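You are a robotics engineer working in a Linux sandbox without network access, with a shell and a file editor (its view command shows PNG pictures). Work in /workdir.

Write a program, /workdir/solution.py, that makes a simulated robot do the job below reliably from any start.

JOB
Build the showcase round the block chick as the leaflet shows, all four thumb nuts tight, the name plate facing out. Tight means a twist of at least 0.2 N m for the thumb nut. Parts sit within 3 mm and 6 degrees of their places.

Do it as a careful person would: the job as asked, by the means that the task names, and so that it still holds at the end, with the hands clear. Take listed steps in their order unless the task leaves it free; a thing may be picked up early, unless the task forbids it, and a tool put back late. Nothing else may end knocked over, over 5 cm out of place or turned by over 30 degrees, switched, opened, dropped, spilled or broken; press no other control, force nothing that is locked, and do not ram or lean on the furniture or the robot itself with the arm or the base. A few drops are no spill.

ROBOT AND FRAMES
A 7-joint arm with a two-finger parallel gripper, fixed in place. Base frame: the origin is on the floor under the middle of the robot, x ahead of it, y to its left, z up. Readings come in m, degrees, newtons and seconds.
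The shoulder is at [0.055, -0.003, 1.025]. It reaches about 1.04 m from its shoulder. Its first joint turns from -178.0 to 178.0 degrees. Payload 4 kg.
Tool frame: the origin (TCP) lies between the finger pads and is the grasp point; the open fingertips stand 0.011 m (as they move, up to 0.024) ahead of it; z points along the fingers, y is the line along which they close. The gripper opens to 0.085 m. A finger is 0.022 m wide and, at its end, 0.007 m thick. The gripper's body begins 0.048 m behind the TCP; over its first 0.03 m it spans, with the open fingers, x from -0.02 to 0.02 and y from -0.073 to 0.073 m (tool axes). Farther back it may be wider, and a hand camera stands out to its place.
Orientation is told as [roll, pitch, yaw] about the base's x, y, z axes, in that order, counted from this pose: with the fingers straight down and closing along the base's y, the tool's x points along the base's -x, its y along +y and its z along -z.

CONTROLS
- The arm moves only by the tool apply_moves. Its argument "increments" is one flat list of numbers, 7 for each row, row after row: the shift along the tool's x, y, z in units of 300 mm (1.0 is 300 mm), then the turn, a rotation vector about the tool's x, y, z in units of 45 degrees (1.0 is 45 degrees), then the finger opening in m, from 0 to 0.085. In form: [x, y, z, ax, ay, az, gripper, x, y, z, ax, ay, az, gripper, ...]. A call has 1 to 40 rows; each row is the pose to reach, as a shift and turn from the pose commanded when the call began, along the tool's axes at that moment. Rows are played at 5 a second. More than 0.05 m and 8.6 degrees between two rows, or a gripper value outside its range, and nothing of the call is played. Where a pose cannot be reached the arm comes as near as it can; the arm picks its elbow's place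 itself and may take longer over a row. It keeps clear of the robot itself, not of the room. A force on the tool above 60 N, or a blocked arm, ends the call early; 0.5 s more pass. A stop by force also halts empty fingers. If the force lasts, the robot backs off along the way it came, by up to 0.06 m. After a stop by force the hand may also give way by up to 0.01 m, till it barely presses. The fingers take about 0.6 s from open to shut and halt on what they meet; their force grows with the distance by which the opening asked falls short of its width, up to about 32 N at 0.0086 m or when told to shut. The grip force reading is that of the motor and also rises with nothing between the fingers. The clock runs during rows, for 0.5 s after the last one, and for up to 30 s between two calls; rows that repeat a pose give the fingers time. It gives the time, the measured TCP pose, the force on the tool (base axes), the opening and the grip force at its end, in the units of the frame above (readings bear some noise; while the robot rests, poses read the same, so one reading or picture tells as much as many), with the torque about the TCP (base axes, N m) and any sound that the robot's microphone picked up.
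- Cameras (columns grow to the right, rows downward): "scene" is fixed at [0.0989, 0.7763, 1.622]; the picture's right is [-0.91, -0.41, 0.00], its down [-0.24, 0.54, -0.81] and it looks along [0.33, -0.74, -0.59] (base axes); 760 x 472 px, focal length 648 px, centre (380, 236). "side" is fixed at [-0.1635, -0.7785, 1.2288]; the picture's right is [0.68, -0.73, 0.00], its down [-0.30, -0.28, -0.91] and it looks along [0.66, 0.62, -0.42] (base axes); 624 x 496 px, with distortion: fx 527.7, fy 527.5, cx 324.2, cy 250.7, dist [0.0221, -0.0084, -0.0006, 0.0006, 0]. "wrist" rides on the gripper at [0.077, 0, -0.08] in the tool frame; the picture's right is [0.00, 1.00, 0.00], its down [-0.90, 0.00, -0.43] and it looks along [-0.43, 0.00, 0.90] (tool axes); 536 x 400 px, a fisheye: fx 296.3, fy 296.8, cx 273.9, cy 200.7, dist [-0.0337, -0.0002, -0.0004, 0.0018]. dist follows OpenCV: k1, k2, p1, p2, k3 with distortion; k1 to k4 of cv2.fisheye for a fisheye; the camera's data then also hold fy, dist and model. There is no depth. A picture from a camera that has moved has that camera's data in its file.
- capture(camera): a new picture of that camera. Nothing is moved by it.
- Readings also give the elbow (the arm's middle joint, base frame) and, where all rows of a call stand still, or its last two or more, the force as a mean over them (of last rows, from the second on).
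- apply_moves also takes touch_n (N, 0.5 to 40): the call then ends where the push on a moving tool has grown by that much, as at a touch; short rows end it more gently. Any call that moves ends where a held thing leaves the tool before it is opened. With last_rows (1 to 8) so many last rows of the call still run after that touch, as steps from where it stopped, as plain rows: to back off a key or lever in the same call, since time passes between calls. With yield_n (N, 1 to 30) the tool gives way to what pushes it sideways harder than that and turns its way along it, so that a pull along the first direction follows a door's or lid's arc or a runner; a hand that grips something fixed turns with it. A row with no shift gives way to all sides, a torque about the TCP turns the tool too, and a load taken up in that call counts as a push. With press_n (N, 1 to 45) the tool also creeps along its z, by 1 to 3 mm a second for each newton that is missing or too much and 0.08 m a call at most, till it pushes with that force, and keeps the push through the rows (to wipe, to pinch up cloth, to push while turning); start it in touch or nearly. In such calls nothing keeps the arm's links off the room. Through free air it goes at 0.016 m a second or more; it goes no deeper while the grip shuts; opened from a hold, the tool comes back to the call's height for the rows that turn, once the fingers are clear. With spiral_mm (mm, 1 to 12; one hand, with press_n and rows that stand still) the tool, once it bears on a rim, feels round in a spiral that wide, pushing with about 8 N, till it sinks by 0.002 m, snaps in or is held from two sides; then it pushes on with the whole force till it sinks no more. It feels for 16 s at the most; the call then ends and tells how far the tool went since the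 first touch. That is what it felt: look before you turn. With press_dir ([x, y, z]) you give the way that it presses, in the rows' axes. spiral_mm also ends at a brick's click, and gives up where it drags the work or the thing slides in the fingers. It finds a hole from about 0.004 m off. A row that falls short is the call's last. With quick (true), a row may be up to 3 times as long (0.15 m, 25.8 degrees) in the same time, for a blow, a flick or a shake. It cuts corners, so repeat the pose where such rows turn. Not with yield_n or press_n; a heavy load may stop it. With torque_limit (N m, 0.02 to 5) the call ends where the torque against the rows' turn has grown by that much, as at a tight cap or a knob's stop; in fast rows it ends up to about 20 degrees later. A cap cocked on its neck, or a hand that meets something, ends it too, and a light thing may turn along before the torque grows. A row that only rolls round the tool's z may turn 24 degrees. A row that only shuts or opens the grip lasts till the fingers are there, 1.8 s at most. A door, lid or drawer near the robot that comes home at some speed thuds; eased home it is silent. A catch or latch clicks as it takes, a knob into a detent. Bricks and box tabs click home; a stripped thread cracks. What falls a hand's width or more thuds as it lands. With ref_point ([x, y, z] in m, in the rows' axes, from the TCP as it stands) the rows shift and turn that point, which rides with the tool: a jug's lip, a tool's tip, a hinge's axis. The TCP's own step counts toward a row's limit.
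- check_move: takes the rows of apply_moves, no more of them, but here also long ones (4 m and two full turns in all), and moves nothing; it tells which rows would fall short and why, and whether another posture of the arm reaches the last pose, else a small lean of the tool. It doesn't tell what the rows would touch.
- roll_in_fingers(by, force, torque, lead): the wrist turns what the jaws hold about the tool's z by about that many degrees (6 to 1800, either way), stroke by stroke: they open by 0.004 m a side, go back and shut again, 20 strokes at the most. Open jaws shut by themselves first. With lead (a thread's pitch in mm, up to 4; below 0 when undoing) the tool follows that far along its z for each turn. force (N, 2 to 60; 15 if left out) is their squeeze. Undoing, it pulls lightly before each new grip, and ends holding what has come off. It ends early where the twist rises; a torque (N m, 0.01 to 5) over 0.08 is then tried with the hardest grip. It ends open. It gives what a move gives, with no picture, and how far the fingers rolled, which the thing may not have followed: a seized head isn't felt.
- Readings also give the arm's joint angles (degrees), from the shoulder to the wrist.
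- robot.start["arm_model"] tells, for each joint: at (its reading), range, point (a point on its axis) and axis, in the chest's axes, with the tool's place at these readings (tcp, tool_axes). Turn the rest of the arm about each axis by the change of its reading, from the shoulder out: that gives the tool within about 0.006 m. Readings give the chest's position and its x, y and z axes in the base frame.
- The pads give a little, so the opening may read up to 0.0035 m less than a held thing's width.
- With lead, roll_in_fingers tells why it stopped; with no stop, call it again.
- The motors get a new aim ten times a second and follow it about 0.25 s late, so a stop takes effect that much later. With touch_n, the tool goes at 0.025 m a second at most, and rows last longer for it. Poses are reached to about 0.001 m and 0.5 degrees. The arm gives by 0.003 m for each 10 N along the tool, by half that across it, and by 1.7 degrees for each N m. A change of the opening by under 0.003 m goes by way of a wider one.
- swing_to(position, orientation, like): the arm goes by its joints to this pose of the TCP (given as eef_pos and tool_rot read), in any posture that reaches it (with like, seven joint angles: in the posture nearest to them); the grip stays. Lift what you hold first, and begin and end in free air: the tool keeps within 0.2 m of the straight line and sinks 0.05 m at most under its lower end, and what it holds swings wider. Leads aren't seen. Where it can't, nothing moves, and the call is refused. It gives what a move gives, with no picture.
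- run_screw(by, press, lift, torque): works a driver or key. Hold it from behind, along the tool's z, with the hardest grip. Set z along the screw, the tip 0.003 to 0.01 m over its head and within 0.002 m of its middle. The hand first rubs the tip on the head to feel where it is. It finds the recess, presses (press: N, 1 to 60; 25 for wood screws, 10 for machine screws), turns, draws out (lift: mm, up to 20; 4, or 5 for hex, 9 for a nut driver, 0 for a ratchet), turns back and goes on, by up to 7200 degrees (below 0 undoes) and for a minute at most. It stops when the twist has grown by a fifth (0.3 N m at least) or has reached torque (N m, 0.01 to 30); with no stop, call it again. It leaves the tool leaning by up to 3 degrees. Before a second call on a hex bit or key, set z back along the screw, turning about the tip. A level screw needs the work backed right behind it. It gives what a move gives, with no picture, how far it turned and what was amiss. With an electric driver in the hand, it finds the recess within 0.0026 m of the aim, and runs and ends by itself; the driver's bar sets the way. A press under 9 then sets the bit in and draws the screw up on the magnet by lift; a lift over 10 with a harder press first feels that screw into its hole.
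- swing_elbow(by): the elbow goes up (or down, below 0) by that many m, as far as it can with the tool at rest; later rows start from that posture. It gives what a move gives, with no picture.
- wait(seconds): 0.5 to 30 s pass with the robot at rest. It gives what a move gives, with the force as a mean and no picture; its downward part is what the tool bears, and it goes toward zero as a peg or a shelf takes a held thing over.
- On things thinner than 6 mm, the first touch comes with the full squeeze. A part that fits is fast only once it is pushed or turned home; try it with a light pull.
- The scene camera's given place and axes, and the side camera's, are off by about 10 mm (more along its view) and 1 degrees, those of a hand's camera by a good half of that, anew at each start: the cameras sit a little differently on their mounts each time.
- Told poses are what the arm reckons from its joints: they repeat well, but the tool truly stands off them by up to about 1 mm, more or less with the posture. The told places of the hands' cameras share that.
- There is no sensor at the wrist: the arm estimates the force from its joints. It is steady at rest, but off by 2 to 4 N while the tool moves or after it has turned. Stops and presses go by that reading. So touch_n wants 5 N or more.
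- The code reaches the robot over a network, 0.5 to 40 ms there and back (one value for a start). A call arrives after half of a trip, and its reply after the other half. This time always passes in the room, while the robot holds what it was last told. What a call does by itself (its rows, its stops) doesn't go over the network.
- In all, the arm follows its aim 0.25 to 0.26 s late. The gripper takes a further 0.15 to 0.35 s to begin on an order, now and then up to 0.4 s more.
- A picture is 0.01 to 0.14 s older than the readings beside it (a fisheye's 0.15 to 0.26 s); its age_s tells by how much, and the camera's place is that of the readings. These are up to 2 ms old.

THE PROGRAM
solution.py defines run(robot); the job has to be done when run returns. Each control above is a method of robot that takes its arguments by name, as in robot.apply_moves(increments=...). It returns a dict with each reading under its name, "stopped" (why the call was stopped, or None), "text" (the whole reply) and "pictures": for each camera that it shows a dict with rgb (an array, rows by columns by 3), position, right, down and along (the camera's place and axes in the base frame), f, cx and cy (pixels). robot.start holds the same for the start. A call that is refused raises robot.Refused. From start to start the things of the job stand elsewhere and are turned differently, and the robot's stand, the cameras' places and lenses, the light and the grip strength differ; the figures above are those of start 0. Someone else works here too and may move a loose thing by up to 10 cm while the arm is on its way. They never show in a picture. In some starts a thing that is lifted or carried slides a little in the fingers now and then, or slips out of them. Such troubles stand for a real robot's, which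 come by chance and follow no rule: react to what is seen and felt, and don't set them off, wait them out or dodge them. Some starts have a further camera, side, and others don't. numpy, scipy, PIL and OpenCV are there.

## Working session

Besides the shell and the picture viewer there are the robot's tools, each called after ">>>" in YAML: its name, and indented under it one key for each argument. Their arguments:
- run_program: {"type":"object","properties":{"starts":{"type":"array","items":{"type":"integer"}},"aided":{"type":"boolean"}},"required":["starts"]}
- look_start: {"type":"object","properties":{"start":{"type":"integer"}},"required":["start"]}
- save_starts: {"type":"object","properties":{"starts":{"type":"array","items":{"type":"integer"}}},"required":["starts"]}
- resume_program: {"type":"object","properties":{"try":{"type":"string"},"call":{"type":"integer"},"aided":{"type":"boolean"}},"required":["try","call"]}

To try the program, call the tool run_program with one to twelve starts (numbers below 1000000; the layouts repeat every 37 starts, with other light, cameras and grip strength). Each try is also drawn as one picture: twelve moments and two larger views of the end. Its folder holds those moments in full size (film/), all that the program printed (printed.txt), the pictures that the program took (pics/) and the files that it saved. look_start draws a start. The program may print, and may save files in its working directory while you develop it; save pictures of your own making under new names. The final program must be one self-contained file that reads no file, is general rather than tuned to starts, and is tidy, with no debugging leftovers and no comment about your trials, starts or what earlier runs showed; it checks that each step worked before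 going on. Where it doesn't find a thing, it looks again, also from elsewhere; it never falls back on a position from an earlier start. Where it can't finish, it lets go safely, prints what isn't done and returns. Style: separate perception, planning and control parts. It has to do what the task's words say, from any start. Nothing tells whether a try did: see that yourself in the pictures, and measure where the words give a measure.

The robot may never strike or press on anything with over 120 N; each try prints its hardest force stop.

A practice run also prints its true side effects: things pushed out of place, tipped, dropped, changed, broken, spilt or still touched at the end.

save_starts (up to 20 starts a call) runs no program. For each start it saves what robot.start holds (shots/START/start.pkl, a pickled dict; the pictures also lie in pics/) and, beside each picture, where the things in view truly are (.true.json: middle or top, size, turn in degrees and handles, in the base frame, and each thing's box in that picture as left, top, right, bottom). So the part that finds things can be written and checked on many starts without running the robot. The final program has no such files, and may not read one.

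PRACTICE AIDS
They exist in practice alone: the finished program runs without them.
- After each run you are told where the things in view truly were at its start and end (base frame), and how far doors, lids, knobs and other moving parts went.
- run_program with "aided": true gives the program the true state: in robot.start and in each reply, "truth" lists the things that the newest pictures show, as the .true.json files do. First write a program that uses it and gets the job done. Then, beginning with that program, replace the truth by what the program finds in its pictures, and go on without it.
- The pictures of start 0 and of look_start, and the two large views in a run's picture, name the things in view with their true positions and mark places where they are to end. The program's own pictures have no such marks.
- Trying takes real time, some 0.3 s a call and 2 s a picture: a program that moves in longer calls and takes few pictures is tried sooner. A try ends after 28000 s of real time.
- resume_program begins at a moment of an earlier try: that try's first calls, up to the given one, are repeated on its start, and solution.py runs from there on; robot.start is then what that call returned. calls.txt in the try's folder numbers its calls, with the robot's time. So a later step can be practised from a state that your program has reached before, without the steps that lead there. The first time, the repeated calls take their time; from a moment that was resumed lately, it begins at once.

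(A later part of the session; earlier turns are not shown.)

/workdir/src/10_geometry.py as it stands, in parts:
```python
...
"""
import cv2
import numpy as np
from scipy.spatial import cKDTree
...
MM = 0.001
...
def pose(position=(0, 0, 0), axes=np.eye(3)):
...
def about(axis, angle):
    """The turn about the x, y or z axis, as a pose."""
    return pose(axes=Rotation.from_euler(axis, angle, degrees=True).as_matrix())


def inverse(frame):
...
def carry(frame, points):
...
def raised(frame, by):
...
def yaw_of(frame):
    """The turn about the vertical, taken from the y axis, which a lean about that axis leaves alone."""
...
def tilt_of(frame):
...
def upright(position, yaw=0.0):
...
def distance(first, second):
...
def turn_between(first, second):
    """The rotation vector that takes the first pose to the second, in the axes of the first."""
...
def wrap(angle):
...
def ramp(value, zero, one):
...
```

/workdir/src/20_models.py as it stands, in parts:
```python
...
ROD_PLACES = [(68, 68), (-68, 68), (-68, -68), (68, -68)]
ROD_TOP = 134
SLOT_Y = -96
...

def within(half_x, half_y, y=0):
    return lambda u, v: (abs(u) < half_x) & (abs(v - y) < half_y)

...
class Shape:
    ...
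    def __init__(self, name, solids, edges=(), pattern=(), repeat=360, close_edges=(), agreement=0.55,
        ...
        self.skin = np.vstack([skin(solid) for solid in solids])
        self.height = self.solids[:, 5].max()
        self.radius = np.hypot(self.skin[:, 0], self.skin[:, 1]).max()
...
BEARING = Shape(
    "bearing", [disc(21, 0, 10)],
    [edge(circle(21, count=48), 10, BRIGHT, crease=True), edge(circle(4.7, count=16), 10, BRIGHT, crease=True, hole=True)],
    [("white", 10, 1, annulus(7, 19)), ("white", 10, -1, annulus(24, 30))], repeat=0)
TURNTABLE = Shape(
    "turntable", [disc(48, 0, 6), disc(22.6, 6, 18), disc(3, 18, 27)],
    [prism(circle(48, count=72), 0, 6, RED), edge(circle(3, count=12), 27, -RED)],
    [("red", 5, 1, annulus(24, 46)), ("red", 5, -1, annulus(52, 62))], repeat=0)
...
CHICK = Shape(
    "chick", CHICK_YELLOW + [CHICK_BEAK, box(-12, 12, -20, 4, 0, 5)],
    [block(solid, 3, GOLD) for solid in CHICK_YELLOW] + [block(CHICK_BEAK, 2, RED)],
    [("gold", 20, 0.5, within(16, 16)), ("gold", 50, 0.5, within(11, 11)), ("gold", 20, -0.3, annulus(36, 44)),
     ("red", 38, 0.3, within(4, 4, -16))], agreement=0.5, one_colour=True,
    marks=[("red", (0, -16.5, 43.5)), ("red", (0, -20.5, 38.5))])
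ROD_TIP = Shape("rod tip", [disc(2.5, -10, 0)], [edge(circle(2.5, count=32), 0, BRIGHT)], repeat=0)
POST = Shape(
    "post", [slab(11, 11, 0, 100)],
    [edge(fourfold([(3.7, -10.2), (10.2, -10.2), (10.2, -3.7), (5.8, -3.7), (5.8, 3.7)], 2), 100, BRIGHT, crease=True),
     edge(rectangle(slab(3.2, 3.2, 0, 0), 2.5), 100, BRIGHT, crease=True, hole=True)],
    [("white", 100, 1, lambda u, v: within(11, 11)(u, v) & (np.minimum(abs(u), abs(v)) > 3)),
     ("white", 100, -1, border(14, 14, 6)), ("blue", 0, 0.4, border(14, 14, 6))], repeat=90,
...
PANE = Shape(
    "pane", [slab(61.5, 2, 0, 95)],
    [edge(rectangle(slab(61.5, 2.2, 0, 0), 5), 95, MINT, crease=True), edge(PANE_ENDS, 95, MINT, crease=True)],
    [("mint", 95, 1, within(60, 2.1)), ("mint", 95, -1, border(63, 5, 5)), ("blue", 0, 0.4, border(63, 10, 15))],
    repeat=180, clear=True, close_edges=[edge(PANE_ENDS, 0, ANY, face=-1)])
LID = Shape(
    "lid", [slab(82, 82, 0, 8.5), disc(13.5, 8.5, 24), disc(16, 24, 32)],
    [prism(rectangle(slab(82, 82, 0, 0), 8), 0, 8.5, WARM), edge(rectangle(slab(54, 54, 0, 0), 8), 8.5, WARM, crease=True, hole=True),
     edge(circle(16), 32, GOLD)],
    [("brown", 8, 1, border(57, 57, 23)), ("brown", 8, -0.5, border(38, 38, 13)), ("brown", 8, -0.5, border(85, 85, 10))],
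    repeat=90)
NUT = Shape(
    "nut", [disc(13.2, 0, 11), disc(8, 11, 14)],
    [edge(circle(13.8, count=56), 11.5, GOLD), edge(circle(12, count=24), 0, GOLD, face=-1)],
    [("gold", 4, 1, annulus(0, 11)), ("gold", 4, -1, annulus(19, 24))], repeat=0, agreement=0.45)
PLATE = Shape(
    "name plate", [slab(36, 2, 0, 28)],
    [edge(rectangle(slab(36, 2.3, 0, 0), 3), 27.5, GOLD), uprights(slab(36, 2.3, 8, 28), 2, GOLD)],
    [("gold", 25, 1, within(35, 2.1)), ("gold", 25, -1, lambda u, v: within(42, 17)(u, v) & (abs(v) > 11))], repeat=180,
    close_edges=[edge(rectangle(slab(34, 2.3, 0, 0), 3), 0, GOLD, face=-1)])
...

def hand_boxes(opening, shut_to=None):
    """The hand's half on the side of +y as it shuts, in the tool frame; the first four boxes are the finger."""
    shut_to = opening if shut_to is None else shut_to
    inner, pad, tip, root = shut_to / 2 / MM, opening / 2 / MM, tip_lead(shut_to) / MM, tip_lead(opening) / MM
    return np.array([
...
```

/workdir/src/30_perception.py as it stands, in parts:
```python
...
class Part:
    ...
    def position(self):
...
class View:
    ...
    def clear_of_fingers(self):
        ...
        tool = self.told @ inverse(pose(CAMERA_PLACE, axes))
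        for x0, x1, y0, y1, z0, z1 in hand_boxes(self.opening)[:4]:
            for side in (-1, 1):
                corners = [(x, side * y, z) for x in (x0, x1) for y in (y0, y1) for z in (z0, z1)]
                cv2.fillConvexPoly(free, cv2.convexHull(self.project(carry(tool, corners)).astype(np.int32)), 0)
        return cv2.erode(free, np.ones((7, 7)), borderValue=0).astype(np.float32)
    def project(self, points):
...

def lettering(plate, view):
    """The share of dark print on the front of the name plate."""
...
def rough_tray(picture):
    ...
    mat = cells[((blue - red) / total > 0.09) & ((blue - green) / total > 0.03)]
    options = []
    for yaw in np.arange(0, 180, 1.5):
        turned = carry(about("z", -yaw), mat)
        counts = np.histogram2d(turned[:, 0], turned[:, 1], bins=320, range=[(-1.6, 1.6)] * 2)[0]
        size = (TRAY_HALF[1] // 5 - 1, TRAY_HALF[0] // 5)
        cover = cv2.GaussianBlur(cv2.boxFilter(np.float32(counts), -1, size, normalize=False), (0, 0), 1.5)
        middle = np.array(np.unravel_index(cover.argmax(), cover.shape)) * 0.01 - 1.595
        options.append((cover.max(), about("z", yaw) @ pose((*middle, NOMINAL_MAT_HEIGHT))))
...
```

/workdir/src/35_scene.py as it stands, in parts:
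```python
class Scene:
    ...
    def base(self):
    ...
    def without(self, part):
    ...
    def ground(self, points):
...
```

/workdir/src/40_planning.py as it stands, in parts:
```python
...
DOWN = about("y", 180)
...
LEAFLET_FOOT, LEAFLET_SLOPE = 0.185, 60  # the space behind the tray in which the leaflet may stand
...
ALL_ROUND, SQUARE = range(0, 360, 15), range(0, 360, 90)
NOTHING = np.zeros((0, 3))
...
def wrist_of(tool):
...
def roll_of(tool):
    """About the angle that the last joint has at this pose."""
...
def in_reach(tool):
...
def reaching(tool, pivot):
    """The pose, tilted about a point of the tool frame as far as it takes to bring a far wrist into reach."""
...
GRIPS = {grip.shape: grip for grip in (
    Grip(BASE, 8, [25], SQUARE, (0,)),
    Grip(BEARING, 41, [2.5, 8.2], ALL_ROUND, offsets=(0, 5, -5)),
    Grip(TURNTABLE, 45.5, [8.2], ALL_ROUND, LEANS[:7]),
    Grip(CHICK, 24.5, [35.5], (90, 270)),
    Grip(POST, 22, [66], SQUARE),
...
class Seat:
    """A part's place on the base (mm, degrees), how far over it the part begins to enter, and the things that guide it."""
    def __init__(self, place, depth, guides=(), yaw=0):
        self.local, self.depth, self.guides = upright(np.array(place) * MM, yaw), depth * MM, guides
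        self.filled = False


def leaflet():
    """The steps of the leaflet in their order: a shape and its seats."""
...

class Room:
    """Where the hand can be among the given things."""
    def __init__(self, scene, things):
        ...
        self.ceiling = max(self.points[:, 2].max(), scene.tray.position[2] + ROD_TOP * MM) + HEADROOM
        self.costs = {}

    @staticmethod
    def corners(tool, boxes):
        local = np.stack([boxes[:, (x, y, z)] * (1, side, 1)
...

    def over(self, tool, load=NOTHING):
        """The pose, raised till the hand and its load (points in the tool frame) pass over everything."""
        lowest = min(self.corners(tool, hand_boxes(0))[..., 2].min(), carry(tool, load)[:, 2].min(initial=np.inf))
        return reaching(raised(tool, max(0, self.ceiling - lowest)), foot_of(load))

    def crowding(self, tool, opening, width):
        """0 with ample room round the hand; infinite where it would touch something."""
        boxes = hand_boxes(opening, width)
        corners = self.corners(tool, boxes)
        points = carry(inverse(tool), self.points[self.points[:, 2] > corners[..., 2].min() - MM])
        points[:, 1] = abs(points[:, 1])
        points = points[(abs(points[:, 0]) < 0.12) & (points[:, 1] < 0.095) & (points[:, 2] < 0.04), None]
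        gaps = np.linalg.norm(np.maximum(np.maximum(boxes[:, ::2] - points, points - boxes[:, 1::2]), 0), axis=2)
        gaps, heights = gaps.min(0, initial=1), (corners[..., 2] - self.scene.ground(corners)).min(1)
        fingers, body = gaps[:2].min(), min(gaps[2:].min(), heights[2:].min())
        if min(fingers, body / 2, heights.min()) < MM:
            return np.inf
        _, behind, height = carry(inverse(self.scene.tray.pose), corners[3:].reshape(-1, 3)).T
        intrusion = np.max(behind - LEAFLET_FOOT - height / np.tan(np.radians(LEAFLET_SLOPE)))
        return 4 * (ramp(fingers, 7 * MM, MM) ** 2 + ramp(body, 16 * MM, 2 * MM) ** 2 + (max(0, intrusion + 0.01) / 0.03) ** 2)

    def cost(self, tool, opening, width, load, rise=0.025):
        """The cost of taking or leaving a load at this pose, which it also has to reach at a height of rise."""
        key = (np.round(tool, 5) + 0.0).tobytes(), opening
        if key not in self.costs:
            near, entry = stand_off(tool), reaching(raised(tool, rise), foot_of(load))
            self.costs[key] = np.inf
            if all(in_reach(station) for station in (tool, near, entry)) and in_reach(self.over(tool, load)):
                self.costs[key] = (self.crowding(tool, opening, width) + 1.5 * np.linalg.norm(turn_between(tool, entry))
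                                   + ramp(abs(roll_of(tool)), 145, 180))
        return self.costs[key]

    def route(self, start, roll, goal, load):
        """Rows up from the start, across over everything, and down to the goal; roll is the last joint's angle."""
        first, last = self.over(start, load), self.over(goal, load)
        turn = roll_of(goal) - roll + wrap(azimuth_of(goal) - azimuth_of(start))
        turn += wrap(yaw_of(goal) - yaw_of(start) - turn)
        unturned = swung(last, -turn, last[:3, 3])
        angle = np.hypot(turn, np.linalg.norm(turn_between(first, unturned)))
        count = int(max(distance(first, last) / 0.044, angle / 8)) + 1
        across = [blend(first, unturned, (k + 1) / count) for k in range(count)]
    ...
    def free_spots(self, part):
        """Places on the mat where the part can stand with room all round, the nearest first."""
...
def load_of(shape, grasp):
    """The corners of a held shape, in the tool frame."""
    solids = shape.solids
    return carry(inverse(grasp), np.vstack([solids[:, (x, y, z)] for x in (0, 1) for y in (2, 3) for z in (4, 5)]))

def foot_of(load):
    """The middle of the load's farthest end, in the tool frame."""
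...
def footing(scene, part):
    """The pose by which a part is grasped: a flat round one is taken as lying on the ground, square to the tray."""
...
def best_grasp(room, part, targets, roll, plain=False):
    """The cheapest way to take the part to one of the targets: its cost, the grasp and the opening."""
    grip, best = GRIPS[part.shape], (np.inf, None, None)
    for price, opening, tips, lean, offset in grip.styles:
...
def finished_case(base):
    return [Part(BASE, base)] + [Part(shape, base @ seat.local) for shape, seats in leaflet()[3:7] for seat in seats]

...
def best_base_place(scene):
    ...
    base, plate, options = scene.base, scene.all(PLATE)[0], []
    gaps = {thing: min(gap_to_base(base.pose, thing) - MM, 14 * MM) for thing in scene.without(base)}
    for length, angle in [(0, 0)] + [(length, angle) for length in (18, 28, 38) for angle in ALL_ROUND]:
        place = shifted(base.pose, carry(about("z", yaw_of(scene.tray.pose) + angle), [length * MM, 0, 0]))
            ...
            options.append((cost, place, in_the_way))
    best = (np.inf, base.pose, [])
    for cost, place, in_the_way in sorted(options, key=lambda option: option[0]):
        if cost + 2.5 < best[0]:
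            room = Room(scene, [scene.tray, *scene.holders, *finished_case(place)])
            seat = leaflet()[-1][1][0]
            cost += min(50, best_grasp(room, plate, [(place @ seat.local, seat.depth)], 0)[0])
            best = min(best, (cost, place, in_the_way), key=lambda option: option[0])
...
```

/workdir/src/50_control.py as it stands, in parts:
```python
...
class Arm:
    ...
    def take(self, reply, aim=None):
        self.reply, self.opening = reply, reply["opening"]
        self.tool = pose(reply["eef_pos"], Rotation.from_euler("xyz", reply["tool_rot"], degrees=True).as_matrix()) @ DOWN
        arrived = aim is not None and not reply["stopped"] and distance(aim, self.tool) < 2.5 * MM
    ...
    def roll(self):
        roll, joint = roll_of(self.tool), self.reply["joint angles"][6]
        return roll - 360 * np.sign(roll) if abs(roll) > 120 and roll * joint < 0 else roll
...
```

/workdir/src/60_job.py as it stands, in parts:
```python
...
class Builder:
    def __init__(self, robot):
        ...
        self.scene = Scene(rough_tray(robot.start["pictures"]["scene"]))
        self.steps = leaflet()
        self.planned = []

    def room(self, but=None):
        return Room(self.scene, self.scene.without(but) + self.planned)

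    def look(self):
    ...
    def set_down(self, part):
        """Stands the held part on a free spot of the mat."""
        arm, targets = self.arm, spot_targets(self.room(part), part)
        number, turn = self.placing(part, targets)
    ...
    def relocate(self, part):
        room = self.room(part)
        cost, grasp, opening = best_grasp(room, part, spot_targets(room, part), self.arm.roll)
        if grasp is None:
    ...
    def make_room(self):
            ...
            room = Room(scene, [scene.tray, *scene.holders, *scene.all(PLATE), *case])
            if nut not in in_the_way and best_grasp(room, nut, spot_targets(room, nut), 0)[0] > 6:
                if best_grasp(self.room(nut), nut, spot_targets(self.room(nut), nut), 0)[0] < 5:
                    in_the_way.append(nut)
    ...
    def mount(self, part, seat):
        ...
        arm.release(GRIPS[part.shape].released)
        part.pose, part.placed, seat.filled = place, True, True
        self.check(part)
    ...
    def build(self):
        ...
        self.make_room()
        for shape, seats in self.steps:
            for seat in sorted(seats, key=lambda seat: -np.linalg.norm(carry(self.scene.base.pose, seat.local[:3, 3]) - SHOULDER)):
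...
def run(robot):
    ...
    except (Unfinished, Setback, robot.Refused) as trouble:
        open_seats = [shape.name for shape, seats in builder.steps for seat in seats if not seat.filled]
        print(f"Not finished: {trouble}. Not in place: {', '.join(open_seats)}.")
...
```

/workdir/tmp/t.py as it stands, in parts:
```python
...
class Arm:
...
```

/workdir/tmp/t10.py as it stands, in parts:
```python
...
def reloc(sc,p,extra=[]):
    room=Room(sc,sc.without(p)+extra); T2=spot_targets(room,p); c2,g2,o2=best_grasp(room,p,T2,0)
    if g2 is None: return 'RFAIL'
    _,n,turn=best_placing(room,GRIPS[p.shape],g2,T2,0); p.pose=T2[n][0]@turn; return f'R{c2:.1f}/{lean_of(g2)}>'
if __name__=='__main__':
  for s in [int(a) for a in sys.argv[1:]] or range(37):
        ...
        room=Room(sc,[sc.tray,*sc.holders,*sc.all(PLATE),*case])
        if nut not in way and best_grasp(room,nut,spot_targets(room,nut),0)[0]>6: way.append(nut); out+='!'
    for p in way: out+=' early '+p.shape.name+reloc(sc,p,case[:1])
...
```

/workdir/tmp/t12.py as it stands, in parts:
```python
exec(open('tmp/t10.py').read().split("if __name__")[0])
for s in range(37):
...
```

```bash
cd /workdir; python3 - <<'E'
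p='src/40_planning.py'; s=open(p).read()
a=s.index("    @staticmethod\n    def corners"); b=s.index("    def route(")
s=s[:a]+'''    def over(self, tool, load=NOTHING):
        """The pose, raised till the hand and its load (points in the tool frame) pass over everything."""
        lowest = carry(tool, np.vstack([hand_corners(0, 0).reshape(-1, 3), load]))[:, 2].min()
        return reaching(raised(tool, max(0, self.ceiling - lowest)), foot_of(load))

    def near(self, position):
        cell = tuple(np.round(position[:2] / 0.04))
        if cell not in self.patches:
            self.patches[cell] = self.points[np.linalg.norm(self.points[:, :2] - np.multiply(cell, 0.04), axis=1) < 0.21]
        return self.patches[cell]

    def crowding(self, tool, opening, width):
        """0 with ample room round the hand; infinite where it would touch something."""
        corners = carry(tool, hand_corners(opening, width))
        heights = (corners[..., 2] - self.scene.ground(corners)).min(1)
        if heights.min() < MM:
            return np.inf
        points = self.near(tool[:3, 3])
        points = carry(inverse(tool), points[points[:, 2] > corners[..., 2].min() - MM])
        points[:, 1] = abs(points[:, 1])
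        points = points[(abs(points[:, 0] - 0.025) < 0.095) & (points[:, 1] < 0.09) & (points[:, 2] < 0.031)]
        gaps = []
        for bounds in hand_boxes(opening, width):
            gaps.append(np.sqrt(np.sum((points - np.clip(points, bounds[::2], bounds[1::2])) ** 2, 1).min(initial=1)))
            if gaps[-1] < (MM if len(gaps) <= 2 else 2 * MM):
                return np.inf
        fingers, body = min(gaps[:2]), min(*gaps[2:], *heights[2:])
        _, behind, height = carry(inverse(self.scene.tray.pose), corners[3:].reshape(-1, 3)).T
        intrusion = np.max(behind - LEAFLET_FOOT - height / np.tan(np.radians(LEAFLET_SLOPE)))
        return 4 * (ramp(fingers, 7 * MM, MM) ** 2 + ramp(body, 16 * MM, 2 * MM) ** 2 + (max(0, intrusion + 0.01) / 0.03) ** 2)

    def cost(self, tool, opening, width, load, rise=0.025):
        """The cost of taking or leaving a load at this pose, which it has to move straight to from a height of rise."""
        key = (np.round(tool, 5) + 0.0).tobytes(), opening
        if key not in self.costs:
            cost = self.crowding(tool, opening, width) if in_reach(tool) else np.inf
            if cost < np.inf:
                entry = reaching(raised(tool, rise), foot_of(load))
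                cost += 1.5 * np.linalg.norm(turn_between(tool, entry)) + ramp(abs(roll_of(tool)), 145, 180)
                cost += 0 if in_reach(entry) and in_reach(self.over(tool, load)) else np.inf
            self.costs[key] = cost
        return self.costs[key]

'''+s[b:]
s=s.replace("        self.costs = {}\n","        self.costs, self.patches = {}, {}\n")
s=s.replace('''        options = []
        for heading in grip.headings:
            grasp = grip.grasp(heading, tips, lean, offset)
            tool = footing(room.scene, part) @ grasp
            cost = room.cost(tool, opening, grip.width, load_of(part.shape, grasp)) + abs(roll_of(tool) - roll) / 300
            options.append((price + cost + 0.02 * tilt_of(tool @ DOWN), roll_of(tool), grasp))
        for cost, roll_there, grasp in sorted(options, key=lambda option: option[0])[:4]:''','''        options, unturned = [], grip.grasp(0, tips, lean, offset)
        for heading in grip.headings:
            grasp = about("z", heading) @ unturned
            cost = room.cost(place @ grasp, opening, grip.width, load_of(part.shape, grasp))
            if cost < best[0]:
                roll_there = roll_of(place @ grasp)
                cost += price + abs(roll_there - roll) / 300 + 0.02 * tilt_of(place @ grasp @ DOWN)
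                options.append((cost, roll_there, grasp))
        for cost, roll_there, grasp in sorted(options, key=lambda option: option[0])[:3]:''').replace("grip, best = GRIPS[part.shape], (np.inf, None, None)","grip, place, best = GRIPS[part.shape], footing(room.scene, part), (np.inf, None, None)")
s=s.replace('''    solids = shape.solids
    return carry(inverse(grasp), np.vstack([solids[:, (x, y, z)] for x in (0, 1) for y in (2, 3) for z in (4, 5)]))''','''    return carry(inverse(grasp), shape.corners)''')
s=s.replace("        if cost + 2.5 < best[0]:","        if cost + 3.3 < best[0]:")
s=s.replace("for length in (18, 28, 38) for angle in ALL_ROUND]","for length in (20, 29, 38) for angle in range(0, 360, 20)]")
s=s.replace('''    gaps = {thing: min(gap_to_base(base.pose, thing) - MM, 14 * MM) for thing in scene.without(base)}''','''    gaps = {thing: gap_to_base(base.pose, thing) for thing in scene.without(base)}
    gaps = {thing: min(gap - MM, 14 * MM) for thing, gap in gaps.items() if gap < 0.06}''')
s=s.replace('''            room = Room(scene, [scene.tray, *scene.holders, *finished_case(place)])
            seat = leaflet()[-1][1][0]
''','''            room = Room(scene, [scene.tray, *scene.holders, *finished_case(place)])
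''').replace("[(place @ seat.local, seat.depth)], 0)[0])","[(place @ slot.local, slot.depth)], 0)[0])").replace("    best = (np.inf, base.pose, [])\n","    slot, best = dict(LEAFLET)[PLATE][0], (np.inf, base.pose, [])\n")
a=s.index("def leaflet():"); b=s.index("class Room:")
s=s[:a]+'''ROD_TIPS = [(ROD_TIP, (x, y, ROD_TOP)) for x, y in ROD_PLACES]
POSTS = [(POST, (x, y, 18)) for x, y in ROD_PLACES]
LEAFLET = [
    (BEARING, [Seat((0, 0, 21.5), 19.5)]),
    (TURNTABLE, [Seat((0, 0, 32), 9.5)]),
    (CHICK, [Seat((0, 0, 50), 8.5, [(TURNTABLE, (0, 0, 32))])]),
    (POST, [Seat(POSTS[k][1], 116, [ROD_TIPS[k]]) for k in range(4)]),
    (PANE, [Seat((*np.add(ROD_PLACES[k], ROD_PLACES[k - 1]) / 2, 22), 96, [POSTS[k], POSTS[k - 1]], 90 * (k + 1)) for k in range(4)]),
    (LID, [Seat((0, 0, 118), 16, ROD_TIPS)]),
    (NUT, [Seat((*ROD_PLACES[k], 132), 2, [ROD_TIPS[k]]) for k in range(4)]),
    (PLATE, [Seat((0, SLOT_Y, 18), 8)])]


'''+s[b:]
s=s.replace("        self.filled = False\n","").replace("in leaflet()[3:7] for","in LEAFLET[3:7] for")
open(p,'w').write(s)
p='src/20_models.py'; s=open(p).read()
s=s.replace("        self.height = self.solids","        self.corners = corners_of(self.solids).reshape(-1, 3)\n        self.height = self.solids")
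s=s.replace('''def within(half_x''','''def corners_of(boxes):
    return np.stack([boxes[:, (x, y, z)] for x in (0, 1) for y in (2, 3) for z in (4, 5)], 1)


def within(half_x''')
s=s.replace("def hand_boxes(opening, shut_to=None):","@lru_cache\ndef hand_boxes(opening, shut_to):").replace("    shut_to = opening if shut_to is None else shut_to\n","")
s+='''

@lru_cache
def hand_corners(opening, shut_to):
    corners = corners_of(hand_boxes(opening, shut_to))
    return np.hstack([corners, corners * (1, -1, 1)])
'''
open(p,'w').write(s)
p='src/30_perception.py'; s=open(p).read()
s=s.replace('''        for x0, x1, y0, y1, z0, z1 in hand_boxes(self.opening)[:4]:
            for side in (-1, 1):
                corners = [(x, side * y, z) for x in (x0, x1) for y in (y0, y1) for z in (z0, z1)]
                cv2.fillConvexPoly(free, cv2.convexHull(self.project(carry(tool, corners)).astype(np.int32)), 0)''','''        for corners in hand_corners(self.opening, self.opening)[:4].reshape(-1, 8, 3):
            cv2.fillConvexPoly(free, cv2.convexHull(self.project(carry(tool, corners)).astype(np.int32)), 0)''')
open(p,'w').write(s)
p='src/10_geometry.py'; s=open(p).read()
s=s.replace("import cv2\n","from functools import lru_cache\n\nimport cv2\n")
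s=s.replace('''    return pose(axes=Rotation.from_euler(axis, angle, degrees=True).as_matrix())''','''    first, second = {"x": (1, 2), "y": (2, 0), "z": (0, 1)}[axis]
    cos, sin, result = np.cos(np.radians(angle)), np.sin(np.radians(angle)), np.eye(4)
    result[[first, first, second, second], [first, second, first, second]] = cos, -sin, sin, cos
    return result''')
open(p,'w').write(s)
p='src/60_job.py'; s=open(p).read()
s=s.replace("        self.steps = leaflet()\n        self.planned = []\n","        self.planned, self.filled = [], []\n")
s=s.replace('''        return Room(self.scene, self.scene.without(but) + self.planned)
''','''        return Room(self.scene, self.scene.without(but))

    def spots(self, part):
        return spot_targets(Room(self.scene, self.scene.without(part) + self.planned), part)
''').replace("spot_targets(self.room(part), part)","self.spots(part)").replace('''        room = self.room(part)
        cost, grasp, opening = best_grasp(room, part, spot_targets(room, part), self.arm.roll)''','''        _, grasp, opening = best_grasp(self.room(part), part, self.spots(part), self.arm.roll)''').replace("spot_targets(self.room(nut), nut), 0)[0] < 5","self.spots(nut), 0)[0] < later - 2").replace('''            if nut not in in_the_way and best_grasp(room, nut, spot_targets(room, nut), 0)[0] > 6:
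                if''','''            later = 0 if nut in in_the_way else best_grasp(room, nut, spot_targets(room, nut), 0)[0]
            if later > 5:
                if''')
s=s.replace("in self.steps:","in LEAFLET:").replace("part.pose, part.placed, seat.filled = place, True, True","part.pose, part.placed = place, True\n        self.filled.append(seat)").replace("in builder.steps for seat in seats if not seat.filled","in LEAFLET for seat in seats if seat not in builder.filled")
open(p,'w').write(s)
p='tmp/t10.py'; s=open(p).read()
s=s.replace("room=Room(sc,sc.without(p)+extra); T2=spot_targets(room,p);","room=Room(sc,sc.without(p)); T2=spot_targets(Room(sc,sc.without(p)+extra),p);").replace("leaflet()","LEAFLET").replace("0)[0]>6: way","0)[0]>5: way")
open(p,'w').write(s)
E
OMP_NUM_THREADS=1 timeout 570 python3 tmp/t10.py 3 6 8 9 12 15 16 18 > tmp/a.txt 2>&1 & OMP_NUM_THREADS=1 timeout 570 python3 tmp/t10.py 20 26 33 34 36 13 17 1 > tmp/b.txt 2>&1; wait; cat tmp/a.txt tmp/b.txt
```

```text
3 4 3s [-20.   0.] early nutR3.2/0> plate:5.5(1.9)/-25
6 1 0s [-19. -33.] early bearingR0.1/0> plate:4.0(0.6)/-25
8 4 3s [-20.   0.]! early nutR13.0/0> chick:R0.3/0>1.5(0.5)/0 plate:4.6(1.1)/-25
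9 1 0s [-19. -33.] early bearingR0.1/0> plate:4.2(0.8)/-25
12 2 0s [-19. -33.] early nutR2.2/0> plate:4.0(0.6)/-25
15 2 1s [-22. -19.] early nutR2.7/0> chick:R0.0/0>0.1(0.1)/0 plate:3.4(0.3)/-25
16 3 0s [-19.   7.] nut:R1.8/0>0.1(0.1)/0 nut:R2.3/10>0.0(0.2)/0 plate:3.4(0.3)/-25
18 1 0s [-19.   7.] early nutR1.6/-10> plate:3.5(0.4)/-25
20 4 3s [-20.   0.]! early nutR8.2/0> plate:4.1(0.8)/-25
26 4 3s [0. 0.] plate:4.9(1.2)/-15
33 1 0s [  5. -29.] early nutR0.3/0> chick:3.0(0.7)/20 plate:4.0(0.3)/-25
34 4 2s [-20.   0.] early nutR2.4/-10> nut:R2.3/-10>0.2(0.2)/0 plate:4.2(1.4)/-20
36 5 3s [-20.   0.] early nutR4.2/20> plate:5.7(2.7)/-20
13 3 2s [-22. -19.] plate:6.3(2.4)/-5
17 3 2s [ -7. -37.] plate:4.8(0.7)/-25
1 1 0s [-19. -33.] plate:4.0(0.6)/-25
```

```bash
cd /workdir; cat > tmp/mock.py <<'E'
exec(open('tmp/t10.py').read().split("if __name__")[0])
class Mock:
    class Refused(Exception): pass
    def __init__(s,n):
        s.start=start(n); s.T=pose(s.start['eef_pos'],Rotation.from_euler('xyz',s.start['tool_rot'],degrees=True).as_matrix())@DOWN
        s.o=0.085; s.t=0; s.roll=roll_of(s.T); s.W={}; s.calls=0; s.pics=0; s.worst=0; s.span=0; s.nut=False
    def reply(s,stop=None):
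        return dict(eef_pos=s.T[:3,3].round(4),tool_rot=Rotation.from_matrix((s.T@DOWN)[:3,:3]).as_euler('xyz',degrees=True).round(1),opening=s.o,stopped=stop,**{'joint angles':[0]*6+[s.roll*0.7]})
    def warn(s,k,v): s.W.setdefault(k,v)
    def apply_moves(s,increments,**kw):
        R=np.array(increments).reshape(-1,7); assert 1<=len(R)<=40; T0=s.T; s.calls+=1; s.t+=0.5; sc=s.b.scene; arm=s.b.arm
        tgt=getattr(s.b,'tgt',None); room=Room(sc,[t for t in sc.things if t is not tgt])
        for r in R:
            T=T0@pose(r[:3]*0.3,Rotation.from_rotvec(r[3:6]*45,degrees=True).as_matrix()); d=distance(T,s.T); tv=turn_between(s.T,T); a=np.linalg.norm(tv)
            assert d<0.05 and (a<8.6 or (d<1e-9 and abs(tv[2])<24 and np.hypot(*tv[:2])<1e-6)),(d,tv); assert 0<=r[6]<=0.085
            s.t+=max(0.2,a/60,d/0.025 if 'touch_n' in kw else 0); s.roll+=wrap(roll_of(T)-s.roll); s.T=T; s.worst=max(s.worst,abs(s.roll)); sp=np.linalg.norm(wrist_of(T)); s.span=max(s.span,sp)
            if not in_reach(T) and not 0.728<sp<0.7325: s.warn('reach '+(tgt.shape.name if tgt else ''),round(sp,3))
            w=GRIPS[tgt.shape].width if tgt else 0; o=max(r[6],w); s.t+=0.5*(abs(o-s.o)>1e-3 and d+a==0); s.o=o
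            if sc.calibrated and tgt and d>0 and room.crowding(T,round(o,4),round(o,4))==np.inf: s.warn('hit '+tgt.shape.name,(s.calls,(carry(inverse(sc.tray.pose),T[:3,3])*1000).round().tolist()))
        return s.reply()
    def roll_in_fingers(s,**kw): s.t+=28; s.o=0.039; s.T=raised(s.T,-0.0008); return s.reply('the twist')
def go(n):
    m=Mock(n); b=Builder(m); m.b=b; true=truescene(n)
    def look(): m.pics+=1
    b.look=look; sc=b.scene
    def cal(v): sc.tray=true.tray; sc.calibrated=True
    sc.calibrate=cal; sc.recalibrate=lambda v:0
    def stock(v):
        sc.parts=true.parts
        for k in range(2):
            p=Part(NUT,sc.tray.pose@pose([0.2,-0.08-0.04*k,0])); p.pose=upright(Room(sc,sc.things).free_spots(p)[0],yaw_of(sc.tray.pose)); sc.parts.append(p)
    sc.take_stock=stock; sc.confirm=lambda p,v:True; sc.see_in_hand=lambda *a:False; sc.locate=lambda seat,v:sc.base.pose@seat.local; sc.sight=lambda p,v:p.pose; sc.chart=lambda v:0
    sc.find=lambda sh,c,ch:[Part(sh,b.tgt.pose)]
    g=b.grasp
    def grasp(p,*a): b.tgt=p; g(p,*a)
    b.grasp=grasp; globals()['lettering']=lambda *a:1
    t0=time.process_time(); b.build(); b.withdraw()
    print(n,'t',round(m.t),'calls',m.calls,'pics',m.pics,'roll',round(m.worst),'span',round(m.span,4),m.W,flush=True)
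for n in [int(a) for a in sys.argv[1:]]: go(n)
E
OMP_NUM_THREADS=1 timeout 570 python3 tmp/mock.py 0 1 13 > tmp/a.txt 2>&1 & OMP_NUM_THREADS=1 timeout 570 python3 tmp/mock.py 33 36 8 > tmp/b.txt 2>&1; wait; cat tmp/a.txt tmp/b.txt
```

```text
0 t 807 calls 231 pics 61 roll 141 span 0.7275 {'hit bearing': (17, [-36.0, 9.0, 44.0])}
1 t 824 calls 241 pics 65 roll 170 span 0.7289 {}
13 t 823 calls 241 pics 65 roll 161 span 0.7291 {}
33 t 841 calls 248 pics 66 roll 168 span 0.7291 {'hit bearing': (35, [-29.0, 27.0, 44.0])}
36 t 847 calls 251 pics 66 roll 179 span 0.714 {}
8 t 857 calls 257 pics 67 roll 180 span 0.7288 {'hit bearing': (35, [-20.0, 40.0, 44.0])}
```

```bash
cd /workdir; ls; wc -l src/*.py; cat src/10_geometry.py src/20_models.py
```

```text
dev
pics
runs
shots
solution.py
src
start0
tmp
   81 src/10_geometry.py
  237 src/20_models.py
  310 src/30_perception.py
  191 src/35_scene.py
  309 src/40_planning.py
  116 src/50_control.py
  319 src/60_job.py
 1563 total
"""Builds the showcase round the block chick.

Sections: geometry, models of the parts and the hand, perception, planning, control, and the job.
Poses are 4 x 4 matrices in the base frame, in metres; angles are in degrees.
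"""
from functools import lru_cache

import cv2
import numpy as np
from scipy.spatial import cKDTree
from scipy.spatial.transform import Rotation

MM = 0.001
UP = np.array([0.0, 0.0, 1.0])


# ======================================================================== geometry

def pose(position=(0, 0, 0), axes=np.eye(3)):
    result = np.eye(4)
    result[:3, :3], result[:3, 3] = axes, position
    return result


def about(axis, angle):
    """The turn about the x, y or z axis, as a pose."""
    first, second = {"x": (1, 2), "y": (2, 0), "z": (0, 1)}[axis]
    cos, sin, result = np.cos(np.radians(angle)), np.sin(np.radians(angle)), np.eye(4)
    result[[first, first, second, second], [first, second, first, second]] = cos, -sin, sin, cos
    return result


def inverse(frame):
    return pose(-frame[:3, :3].T @ frame[:3, 3], frame[:3, :3].T)


def carry(frame, points):
    return np.asarray(points, float) @ frame[:3, :3].T + frame[:3, 3]


def shifted(frame, by):
    return pose(frame[:3, 3] + by, frame[:3, :3])


def raised(frame, by):
    return shifted(frame, by * UP)


def yaw_of(frame):
    """The turn about the vertical, taken from the y axis, which a lean about that axis leaves alone."""
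    return np.degrees(np.arctan2(-frame[0, 1], frame[1, 1]))


def tilt_of(frame):
    return np.degrees(np.arccos(np.clip(frame[2, 2], -1, 1)))


def upright(position, yaw=0.0):
    return pose(position) @ about("z", yaw)


def distance(first, second):
    return np.linalg.norm(first[:3, 3] - second[:3, 3])


def turn_between(first, second):
    """The rotation vector that takes the first pose to the second, in the axes of the first."""
    return Rotation.from_matrix(first[:3, :3].T @ second[:3, :3]).as_rotvec(degrees=True)


def blend(first, second, share):
    turn = Rotation.from_rotvec(share * turn_between(first, second), degrees=True).as_matrix()
    return pose(first[:3, 3] + share * (second[:3, 3] - first[:3, 3]), first[:3, :3] @ turn)


def wrap(angle):
    return (angle + 180) % 360 - 180


def ramp(value, zero, one):
    return np.clip((value - zero) / (one - zero), 0, 1)


# ======================================================================== models
# Figures are in mm. A part's frame has its origin in the middle of its underside; its front is -y.
# A solid is a row (x0, x1, y0, y1, z0, z1, round). An edge sample is a row of its point, the normals
# of its two faces, the colour mix that falls across it, and whether it also shows from above as a crease.

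BRIGHT = np.array([0.33, 0.33, 0.33, 0.0])  # weights of red, green, blue and yellowness
WARM = np.array([0.7, 0.0, -0.7, 0.0])
RED = np.array([0.8, -0.4, -0.4, 0.0])
GOLD = np.array([0.0, 0.0, 0.0, 1.0])
MINT = np.array([-0.2, 0.8, -0.2, 0.0])
ANY = np.zeros(4)

ROD_PLACES = [(68, 68), (-68, 68), (-68, -68), (68, -68)]
ROD_TOP = 134
SLOT_Y = -96


def box(x0, x1, y0, y1, z0, z1):
    return [x0, x1, y0, y1, z0, z1, 0]


def slab(half_x, half_y, z0, z1, y=0):
    return box(-half_x, half_x, y - half_y, y + half_y, z0, z1)


def disc(radius, z0, z1, x=0, y=0):
    return [x - radius, x + radius, y - radius, y + radius, z0, z1, 1]


def samples(points, first, second, mix, crease=False):
    columns = np.broadcast_arrays(np.asarray(points, float) * MM, first, second)
    return np.hstack([*columns, np.tile([*mix, crease], (len(points), 1))])


def circle(radius, x=0, y=0, count=32):
    """An outline, as points and outward normals."""
    angles = np.arange(count) * 2 * np.pi / count
    normals = np.stack([np.cos(angles), np.sin(angles)], 1)
    return normals * radius + (x, y), normals


def polygon(corners, step):
    points, normals = [], []
    for start, end in zip(np.array(corners, float), np.roll(corners, -1, 0)):
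        length = np.linalg.norm(end - start)
        count = max(1, int(length / step))
        points += [start + (end - start) * (k + 1) / (count + 1) for k in range(count)]
        normals += [np.array([end[1] - start[1], start[0] - end[0]]) / length] * count
    return np.array(points), np.array(normals)


def rectangle(solid, step):
    x0, x1, y0, y1 = solid[:4]
    return polygon([(x0, y0), (x1, y0), (x1, y1), (x0, y1)], step)


def fourfold(corners, step):
    turns = ([[1, 0], [0, 1]], [[0, 1], [-1, 0]], [[-1, 0], [0, -1]], [[0, -1], [1, 0]])
    return polygon(np.vstack([np.array(corners) @ turn for turn in turns]), step)


def edge(outline, height, mix, face=1, crease=False, hole=False):
    """The samples of an outline at a height, as the edge of a face that looks up (1) or down (-1)."""
    points, normals = (np.pad(values, ((0, 0), (0, 1))) for values in outline)
    return samples(points + height * UP, face * UP, -normals if hole else normals, mix, crease)


def prism(outline, bottom, top, mix, hole=False):
    return np.vstack([edge(outline, top, mix, hole=hole), edge(outline, bottom, mix, face=-1, hole=hole)])


def uprights(solid, step, mix):
    heights = np.arange(solid[4] + step / 2, solid[5], step)
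    return np.vstack([samples([(x, y, z) for z in heights], [sx, 0, 0], [0, sy, 0], mix)
                      for x, sx in zip(solid[0:2], (-1, 1)) for y, sy in zip(solid[2:4], (-1, 1))])


def block(solid, step, mix):
    return np.vstack([prism(rectangle(solid, step), solid[4], solid[5], mix), uprights(solid, step, mix)])


def skin(solid, step=4):
    """Points on the top and the sides of a solid."""
    x0, x1, y0, y1, z0, z1, is_round = solid
    axes = [np.linspace(a, b, 2 + int((b - a) / step)) for a, b in ((x0, x1), (y0, y1), (z0, z1))]
    points = np.stack(np.meshgrid(*axes), -1).reshape(-1, 3)
    points = points[np.isin(points[:, 0], (x0, x1)) | np.isin(points[:, 1], (y0, y1)) | (points[:, 2] == z1)]
    if is_round:
        middle = np.array([x0 + x1, y0 + y1]) / 2
        offset = points[:, :2] - middle
        points[:, :2] = middle + offset * (np.abs(offset).max(1) / (np.hypot(*offset.T) + 1e-9))[:, None]
    return points * MM


def corners_of(boxes):
    return np.stack([boxes[:, (x, y, z)] for x in (0, 1) for y in (2, 3) for z in (4, 5)], 1)


def within(half_x, half_y, y=0):
    return lambda u, v: (abs(u) < half_x) & (abs(v - y) < half_y)


def border(inner_x, inner_y, width):
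    return lambda u, v: within(inner_x + width, inner_y + width)(u, v) & ~within(inner_x, inner_y)(u, v)


def annulus(inner, outer):
    return lambda u, v: (np.hypot(u, v) >= inner) & (np.hypot(u, v) < outer)


class Shape:
    """What a thing is like: its solids, its edges, and the pattern of colours by which it is found.

    pattern: rows (colour, height, weight, region). repeat: the turn after which it looks the same (0 if round).
    close_edges show only in the hand. agreement: the least share of its edges that a true find has.
    marks: (colour, point) pairs that tell its front from its other sides.
    """

    def __init__(self, name, solids, edges=(), pattern=(), repeat=360, close_edges=(), agreement=0.55,
                 marks=(), one_colour=False, clear=False):
        self.name, self.pattern, self.repeat, self.agreement = name, pattern, repeat, agreement
        self.marks, self.one_colour, self.clear = marks, one_colour, clear
        self.solids = np.array(solids, float) * ([MM] * 6 + [1])
        self.edges = np.vstack([np.zeros((0, 14)), *edges])
        self.held_edges = np.vstack([self.edges, *close_edges])
        self.skin = np.vstack([skin(solid) for solid in solids])
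        self.corners = corners_of(self.solids).reshape(-1, 3)
        self.height = self.solids[:, 5].max()
        self.radius = np.hypot(self.skin[:, 0], self.skin[:, 1]).max()


TRAY_HALF = (390, 156)
MAT_OVER_TABLE = 9
TRAY = Shape(
    "tray",
    [slab(394, 2, -9, 7, y) for y in (-158, 158)] + [box(x - 2, x + 2, -160, 160, -9, 7) for x in (-392, 392)],
    [prism(rectangle(slab(*TRAY_HALF, 0, 0), 14), 0, 6, WARM, hole=True)],
    [("blue", 0, 1, border(360, 126, 28)), ("blue", 0, -1, border(394, 160, 28))], repeat=180, agreement=0.4)

BASE = Shape(
    "base",
    [box(-88, 88, -108, 88, 0, 18), slab(79, 56.6, 18, 21), slab(56.6, 79, 18, 21), slab(40.5, 7.7, 18, 26, SLOT_Y),
     disc(4, 21, 41)] + [disc(2.5, 18, ROD_TOP, x, y) for x, y in ROD_PLACES],
    [prism(rectangle(box(-88, 88, -108, 88, 0, 0), 8), 0, 18, WARM),
     prism(fourfold([(56.6, -79), (56.6, -56.6), (79, -56.6)], 7), 18, 21, -WARM),
     edge(rectangle(slab(40.5, 7.7, 0, 0, SLOT_Y), 7), 26, BRIGHT, crease=True),
     edge(rectangle(slab(37, 3.2, 0, 0, SLOT_Y), 7), 26, BRIGHT, crease=True, hole=True)]
    + [edge(circle(2.5, x, y, 12), ROD_TOP, BRIGHT) for x, y in ROD_PLACES],
    [("dark", 20, 0.6, lambda u, v: within(76, 76)(u, v) & (np.hypot(u, v) > 50) & (np.minimum(abs(u), abs(v)) < 55)),
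     ("brown", 20, 0.4, lambda u, v: within(86, 12, -94)(u, v) & (abs(u) > 44)),
     ("dark", 20, -0.5, border(82, 82, 16))])

BEARING = Shape(
    "bearing", [disc(21, 0, 10)],
    [edge(circle(21, count=48), 10, BRIGHT, crease=True), edge(circle(4.7, count=16), 10, BRIGHT, crease=True, hole=True)],
    [("white", 10, 1, annulus(7, 19)), ("white", 10, -1, annulus(24, 30))], repeat=0)

TURNTABLE = Shape(
    "turntable", [disc(48, 0, 6), disc(22.6, 6, 18), disc(3, 18, 27)],
    [prism(circle(48, count=72), 0, 6, RED), edge(circle(3, count=12), 27, -RED)],
    [("red", 5, 1, annulus(24, 46)), ("red", 5, -1, annulus(52, 62))], repeat=0)

CHICK_YELLOW = [slab(12.8, 12.8, 30, 54), slab(12.4, 20.6, 5, 30), slab(20.4, 12.5, 5, 30), slab(4.5, 4.5, 14, 29, 24)]
CHICK_BEAK = slab(4, 4, 34, 43, -16)
CHICK = Shape(
    "chick", CHICK_YELLOW + [CHICK_BEAK, box(-12, 12, -20, 4, 0, 5)],
    [block(solid, 3, GOLD) for solid in CHICK_YELLOW] + [block(CHICK_BEAK, 2, RED)],
    [("gold", 20, 0.5, within(16, 16)), ("gold", 50, 0.5, within(11, 11)), ("gold", 20, -0.3, annulus(36, 44)),
     ("red", 38, 0.3, within(4, 4, -16))], agreement=0.5, one_colour=True,
    marks=[("red", (0, -16.5, 43.5)), ("red", (0, -20.5, 38.5))])

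ROD_TIP = Shape("rod tip", [disc(2.5, -10, 0)], [edge(circle(2.5, count=32), 0, BRIGHT)], repeat=0)

POST = Shape(
    "post", [slab(11, 11, 0, 100)],
    [edge(fourfold([(3.7, -10.2), (10.2, -10.2), (10.2, -3.7), (5.8, -3.7), (5.8, 3.7)], 2), 100, BRIGHT, crease=True),
     edge(rectangle(slab(3.2, 3.2, 0, 0), 2.5), 100, BRIGHT, crease=True, hole=True)],
    [("white", 100, 1, lambda u, v: within(11, 11)(u, v) & (np.minimum(abs(u), abs(v)) > 3)),
     ("white", 100, -1, border(14, 14, 6)), ("blue", 0, 0.4, border(14, 14, 6))], repeat=90,
    close_edges=[uprights(slab(11, 11, 0, 60), 6, ANY), edge(fourfold([(4, -11), (11, -11), (11, -4)], 1.4), 0, ANY, face=-1)])

PANE_ENDS = np.array([(x, y) for x in (-61.5, 61.5) for y in np.linspace(-0.8, 0.8, 5)]), np.repeat([(-1, 0), (1, 0)], 5, 0)
PANE = Shape(
    "pane", [slab(61.5, 2, 0, 95)],
    [edge(rectangle(slab(61.5, 2.2, 0, 0), 5), 95, MINT, crease=True), edge(PANE_ENDS, 95, MINT, crease=True)],
    [("mint", 95, 1, within(60, 2.1)), ("mint", 95, -1, border(63, 5, 5)), ("blue", 0, 0.4, border(63, 10, 15))],
    repeat=180, clear=True, close_edges=[edge(PANE_ENDS, 0, ANY, face=-1)])

LID = Shape(
    "lid", [slab(82, 82, 0, 8.5), disc(13.5, 8.5, 24), disc(16, 24, 32)],
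    [prism(rectangle(slab(82, 82, 0, 0), 8), 0, 8.5, WARM), edge(rectangle(slab(54, 54, 0, 0), 8), 8.5, WARM, crease=True, hole=True),
     edge(circle(16), 32, GOLD)],
    [("brown", 8, 1, border(57, 57, 23)), ("brown", 8, -0.5, border(38, 38, 13)), ("brown", 8, -0.5, border(85, 85, 10))],
    repeat=90)

NUT = Shape(
    "nut", [disc(13.2, 0, 11), disc(8, 11, 14)],
    [edge(circle(13.8, count=56), 11.5, GOLD), edge(circle(12, count=24), 0, GOLD, face=-1)],
    [("gold", 4, 1, annulus(0, 11)), ("gold", 4, -1, annulus(19, 24))], repeat=0, agreement=0.45)

PLATE = Shape(
    "name plate", [slab(36, 2, 0, 28)],
    [edge(rectangle(slab(36, 2.3, 0, 0), 3), 27.5, GOLD), uprights(slab(36, 2.3, 8, 28), 2, GOLD)],
    [("gold", 25, 1, within(35, 2.1)), ("gold", 25, -1, lambda u, v: within(42, 17)(u, v) & (abs(v) > 11))], repeat=180,
    close_edges=[edge(rectangle(slab(34, 2.3, 0, 0), 3), 0, GOLD, face=-1)])

HOLDERS = {POST: Shape("stud", [disc(3, 0, 16)]), PANE: Shape("rack", [slab(43, 6.5, 0, 15)], clear=True),
           PLATE: Shape("rack", [slab(26, 6, 0, 6)], clear=True)}

WIDEST = 0.085
FINGER_HALF_WIDTH = 0.011
CAMERA_PLACE = np.array([0.077, 0.0, -0.08])
CAMERA_AXIS = np.array([-0.43, 0.0, 0.903])


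def tip_lead(opening):
    """How far the fingertips stand ahead of the TCP."""
    return np.interp(opening, [0, 0.027, 0.042, 0.06, 0.085], [0.024, 0.0234, 0.0218, 0.0185, 0.011])


@lru_cache
def hand_boxes(opening, shut_to):
    """The hand's half on the side of +y as it shuts, in the tool frame; the first four boxes are the finger."""
    inner, pad, tip, root = shut_to / 2 / MM, opening / 2 / MM, tip_lead(shut_to) / MM, tip_lead(opening) / MM
    return np.array([
        (-11, 11, inner, pad + 8, root - 18, tip), (-11, 11, inner, pad + 13, root - 38, tip - 18),
        (-14, 14, inner + 2, pad + 31, root - 58, tip - 38), (-20, 20, inner + 2, max(pad + 31, 64), -98, min(tip - 56, -40)),
        (-20, 20, 0, 45, -330, -48), (-38, 38, 0, 42, -330, -98), (-54, 0, 0, 24, -330, -80), (60, 104, 0, 22, -330, -78),
        (0, 60, 0, 22, -330, -98), (-42, 92, 0, 46, -330, -133)]) * MM


@lru_cache
def hand_corners(opening, shut_to):
    corners = corners_of(hand_boxes(opening, shut_to))
    return np.hstack([corners, corners * (1, -1, 1)])
```

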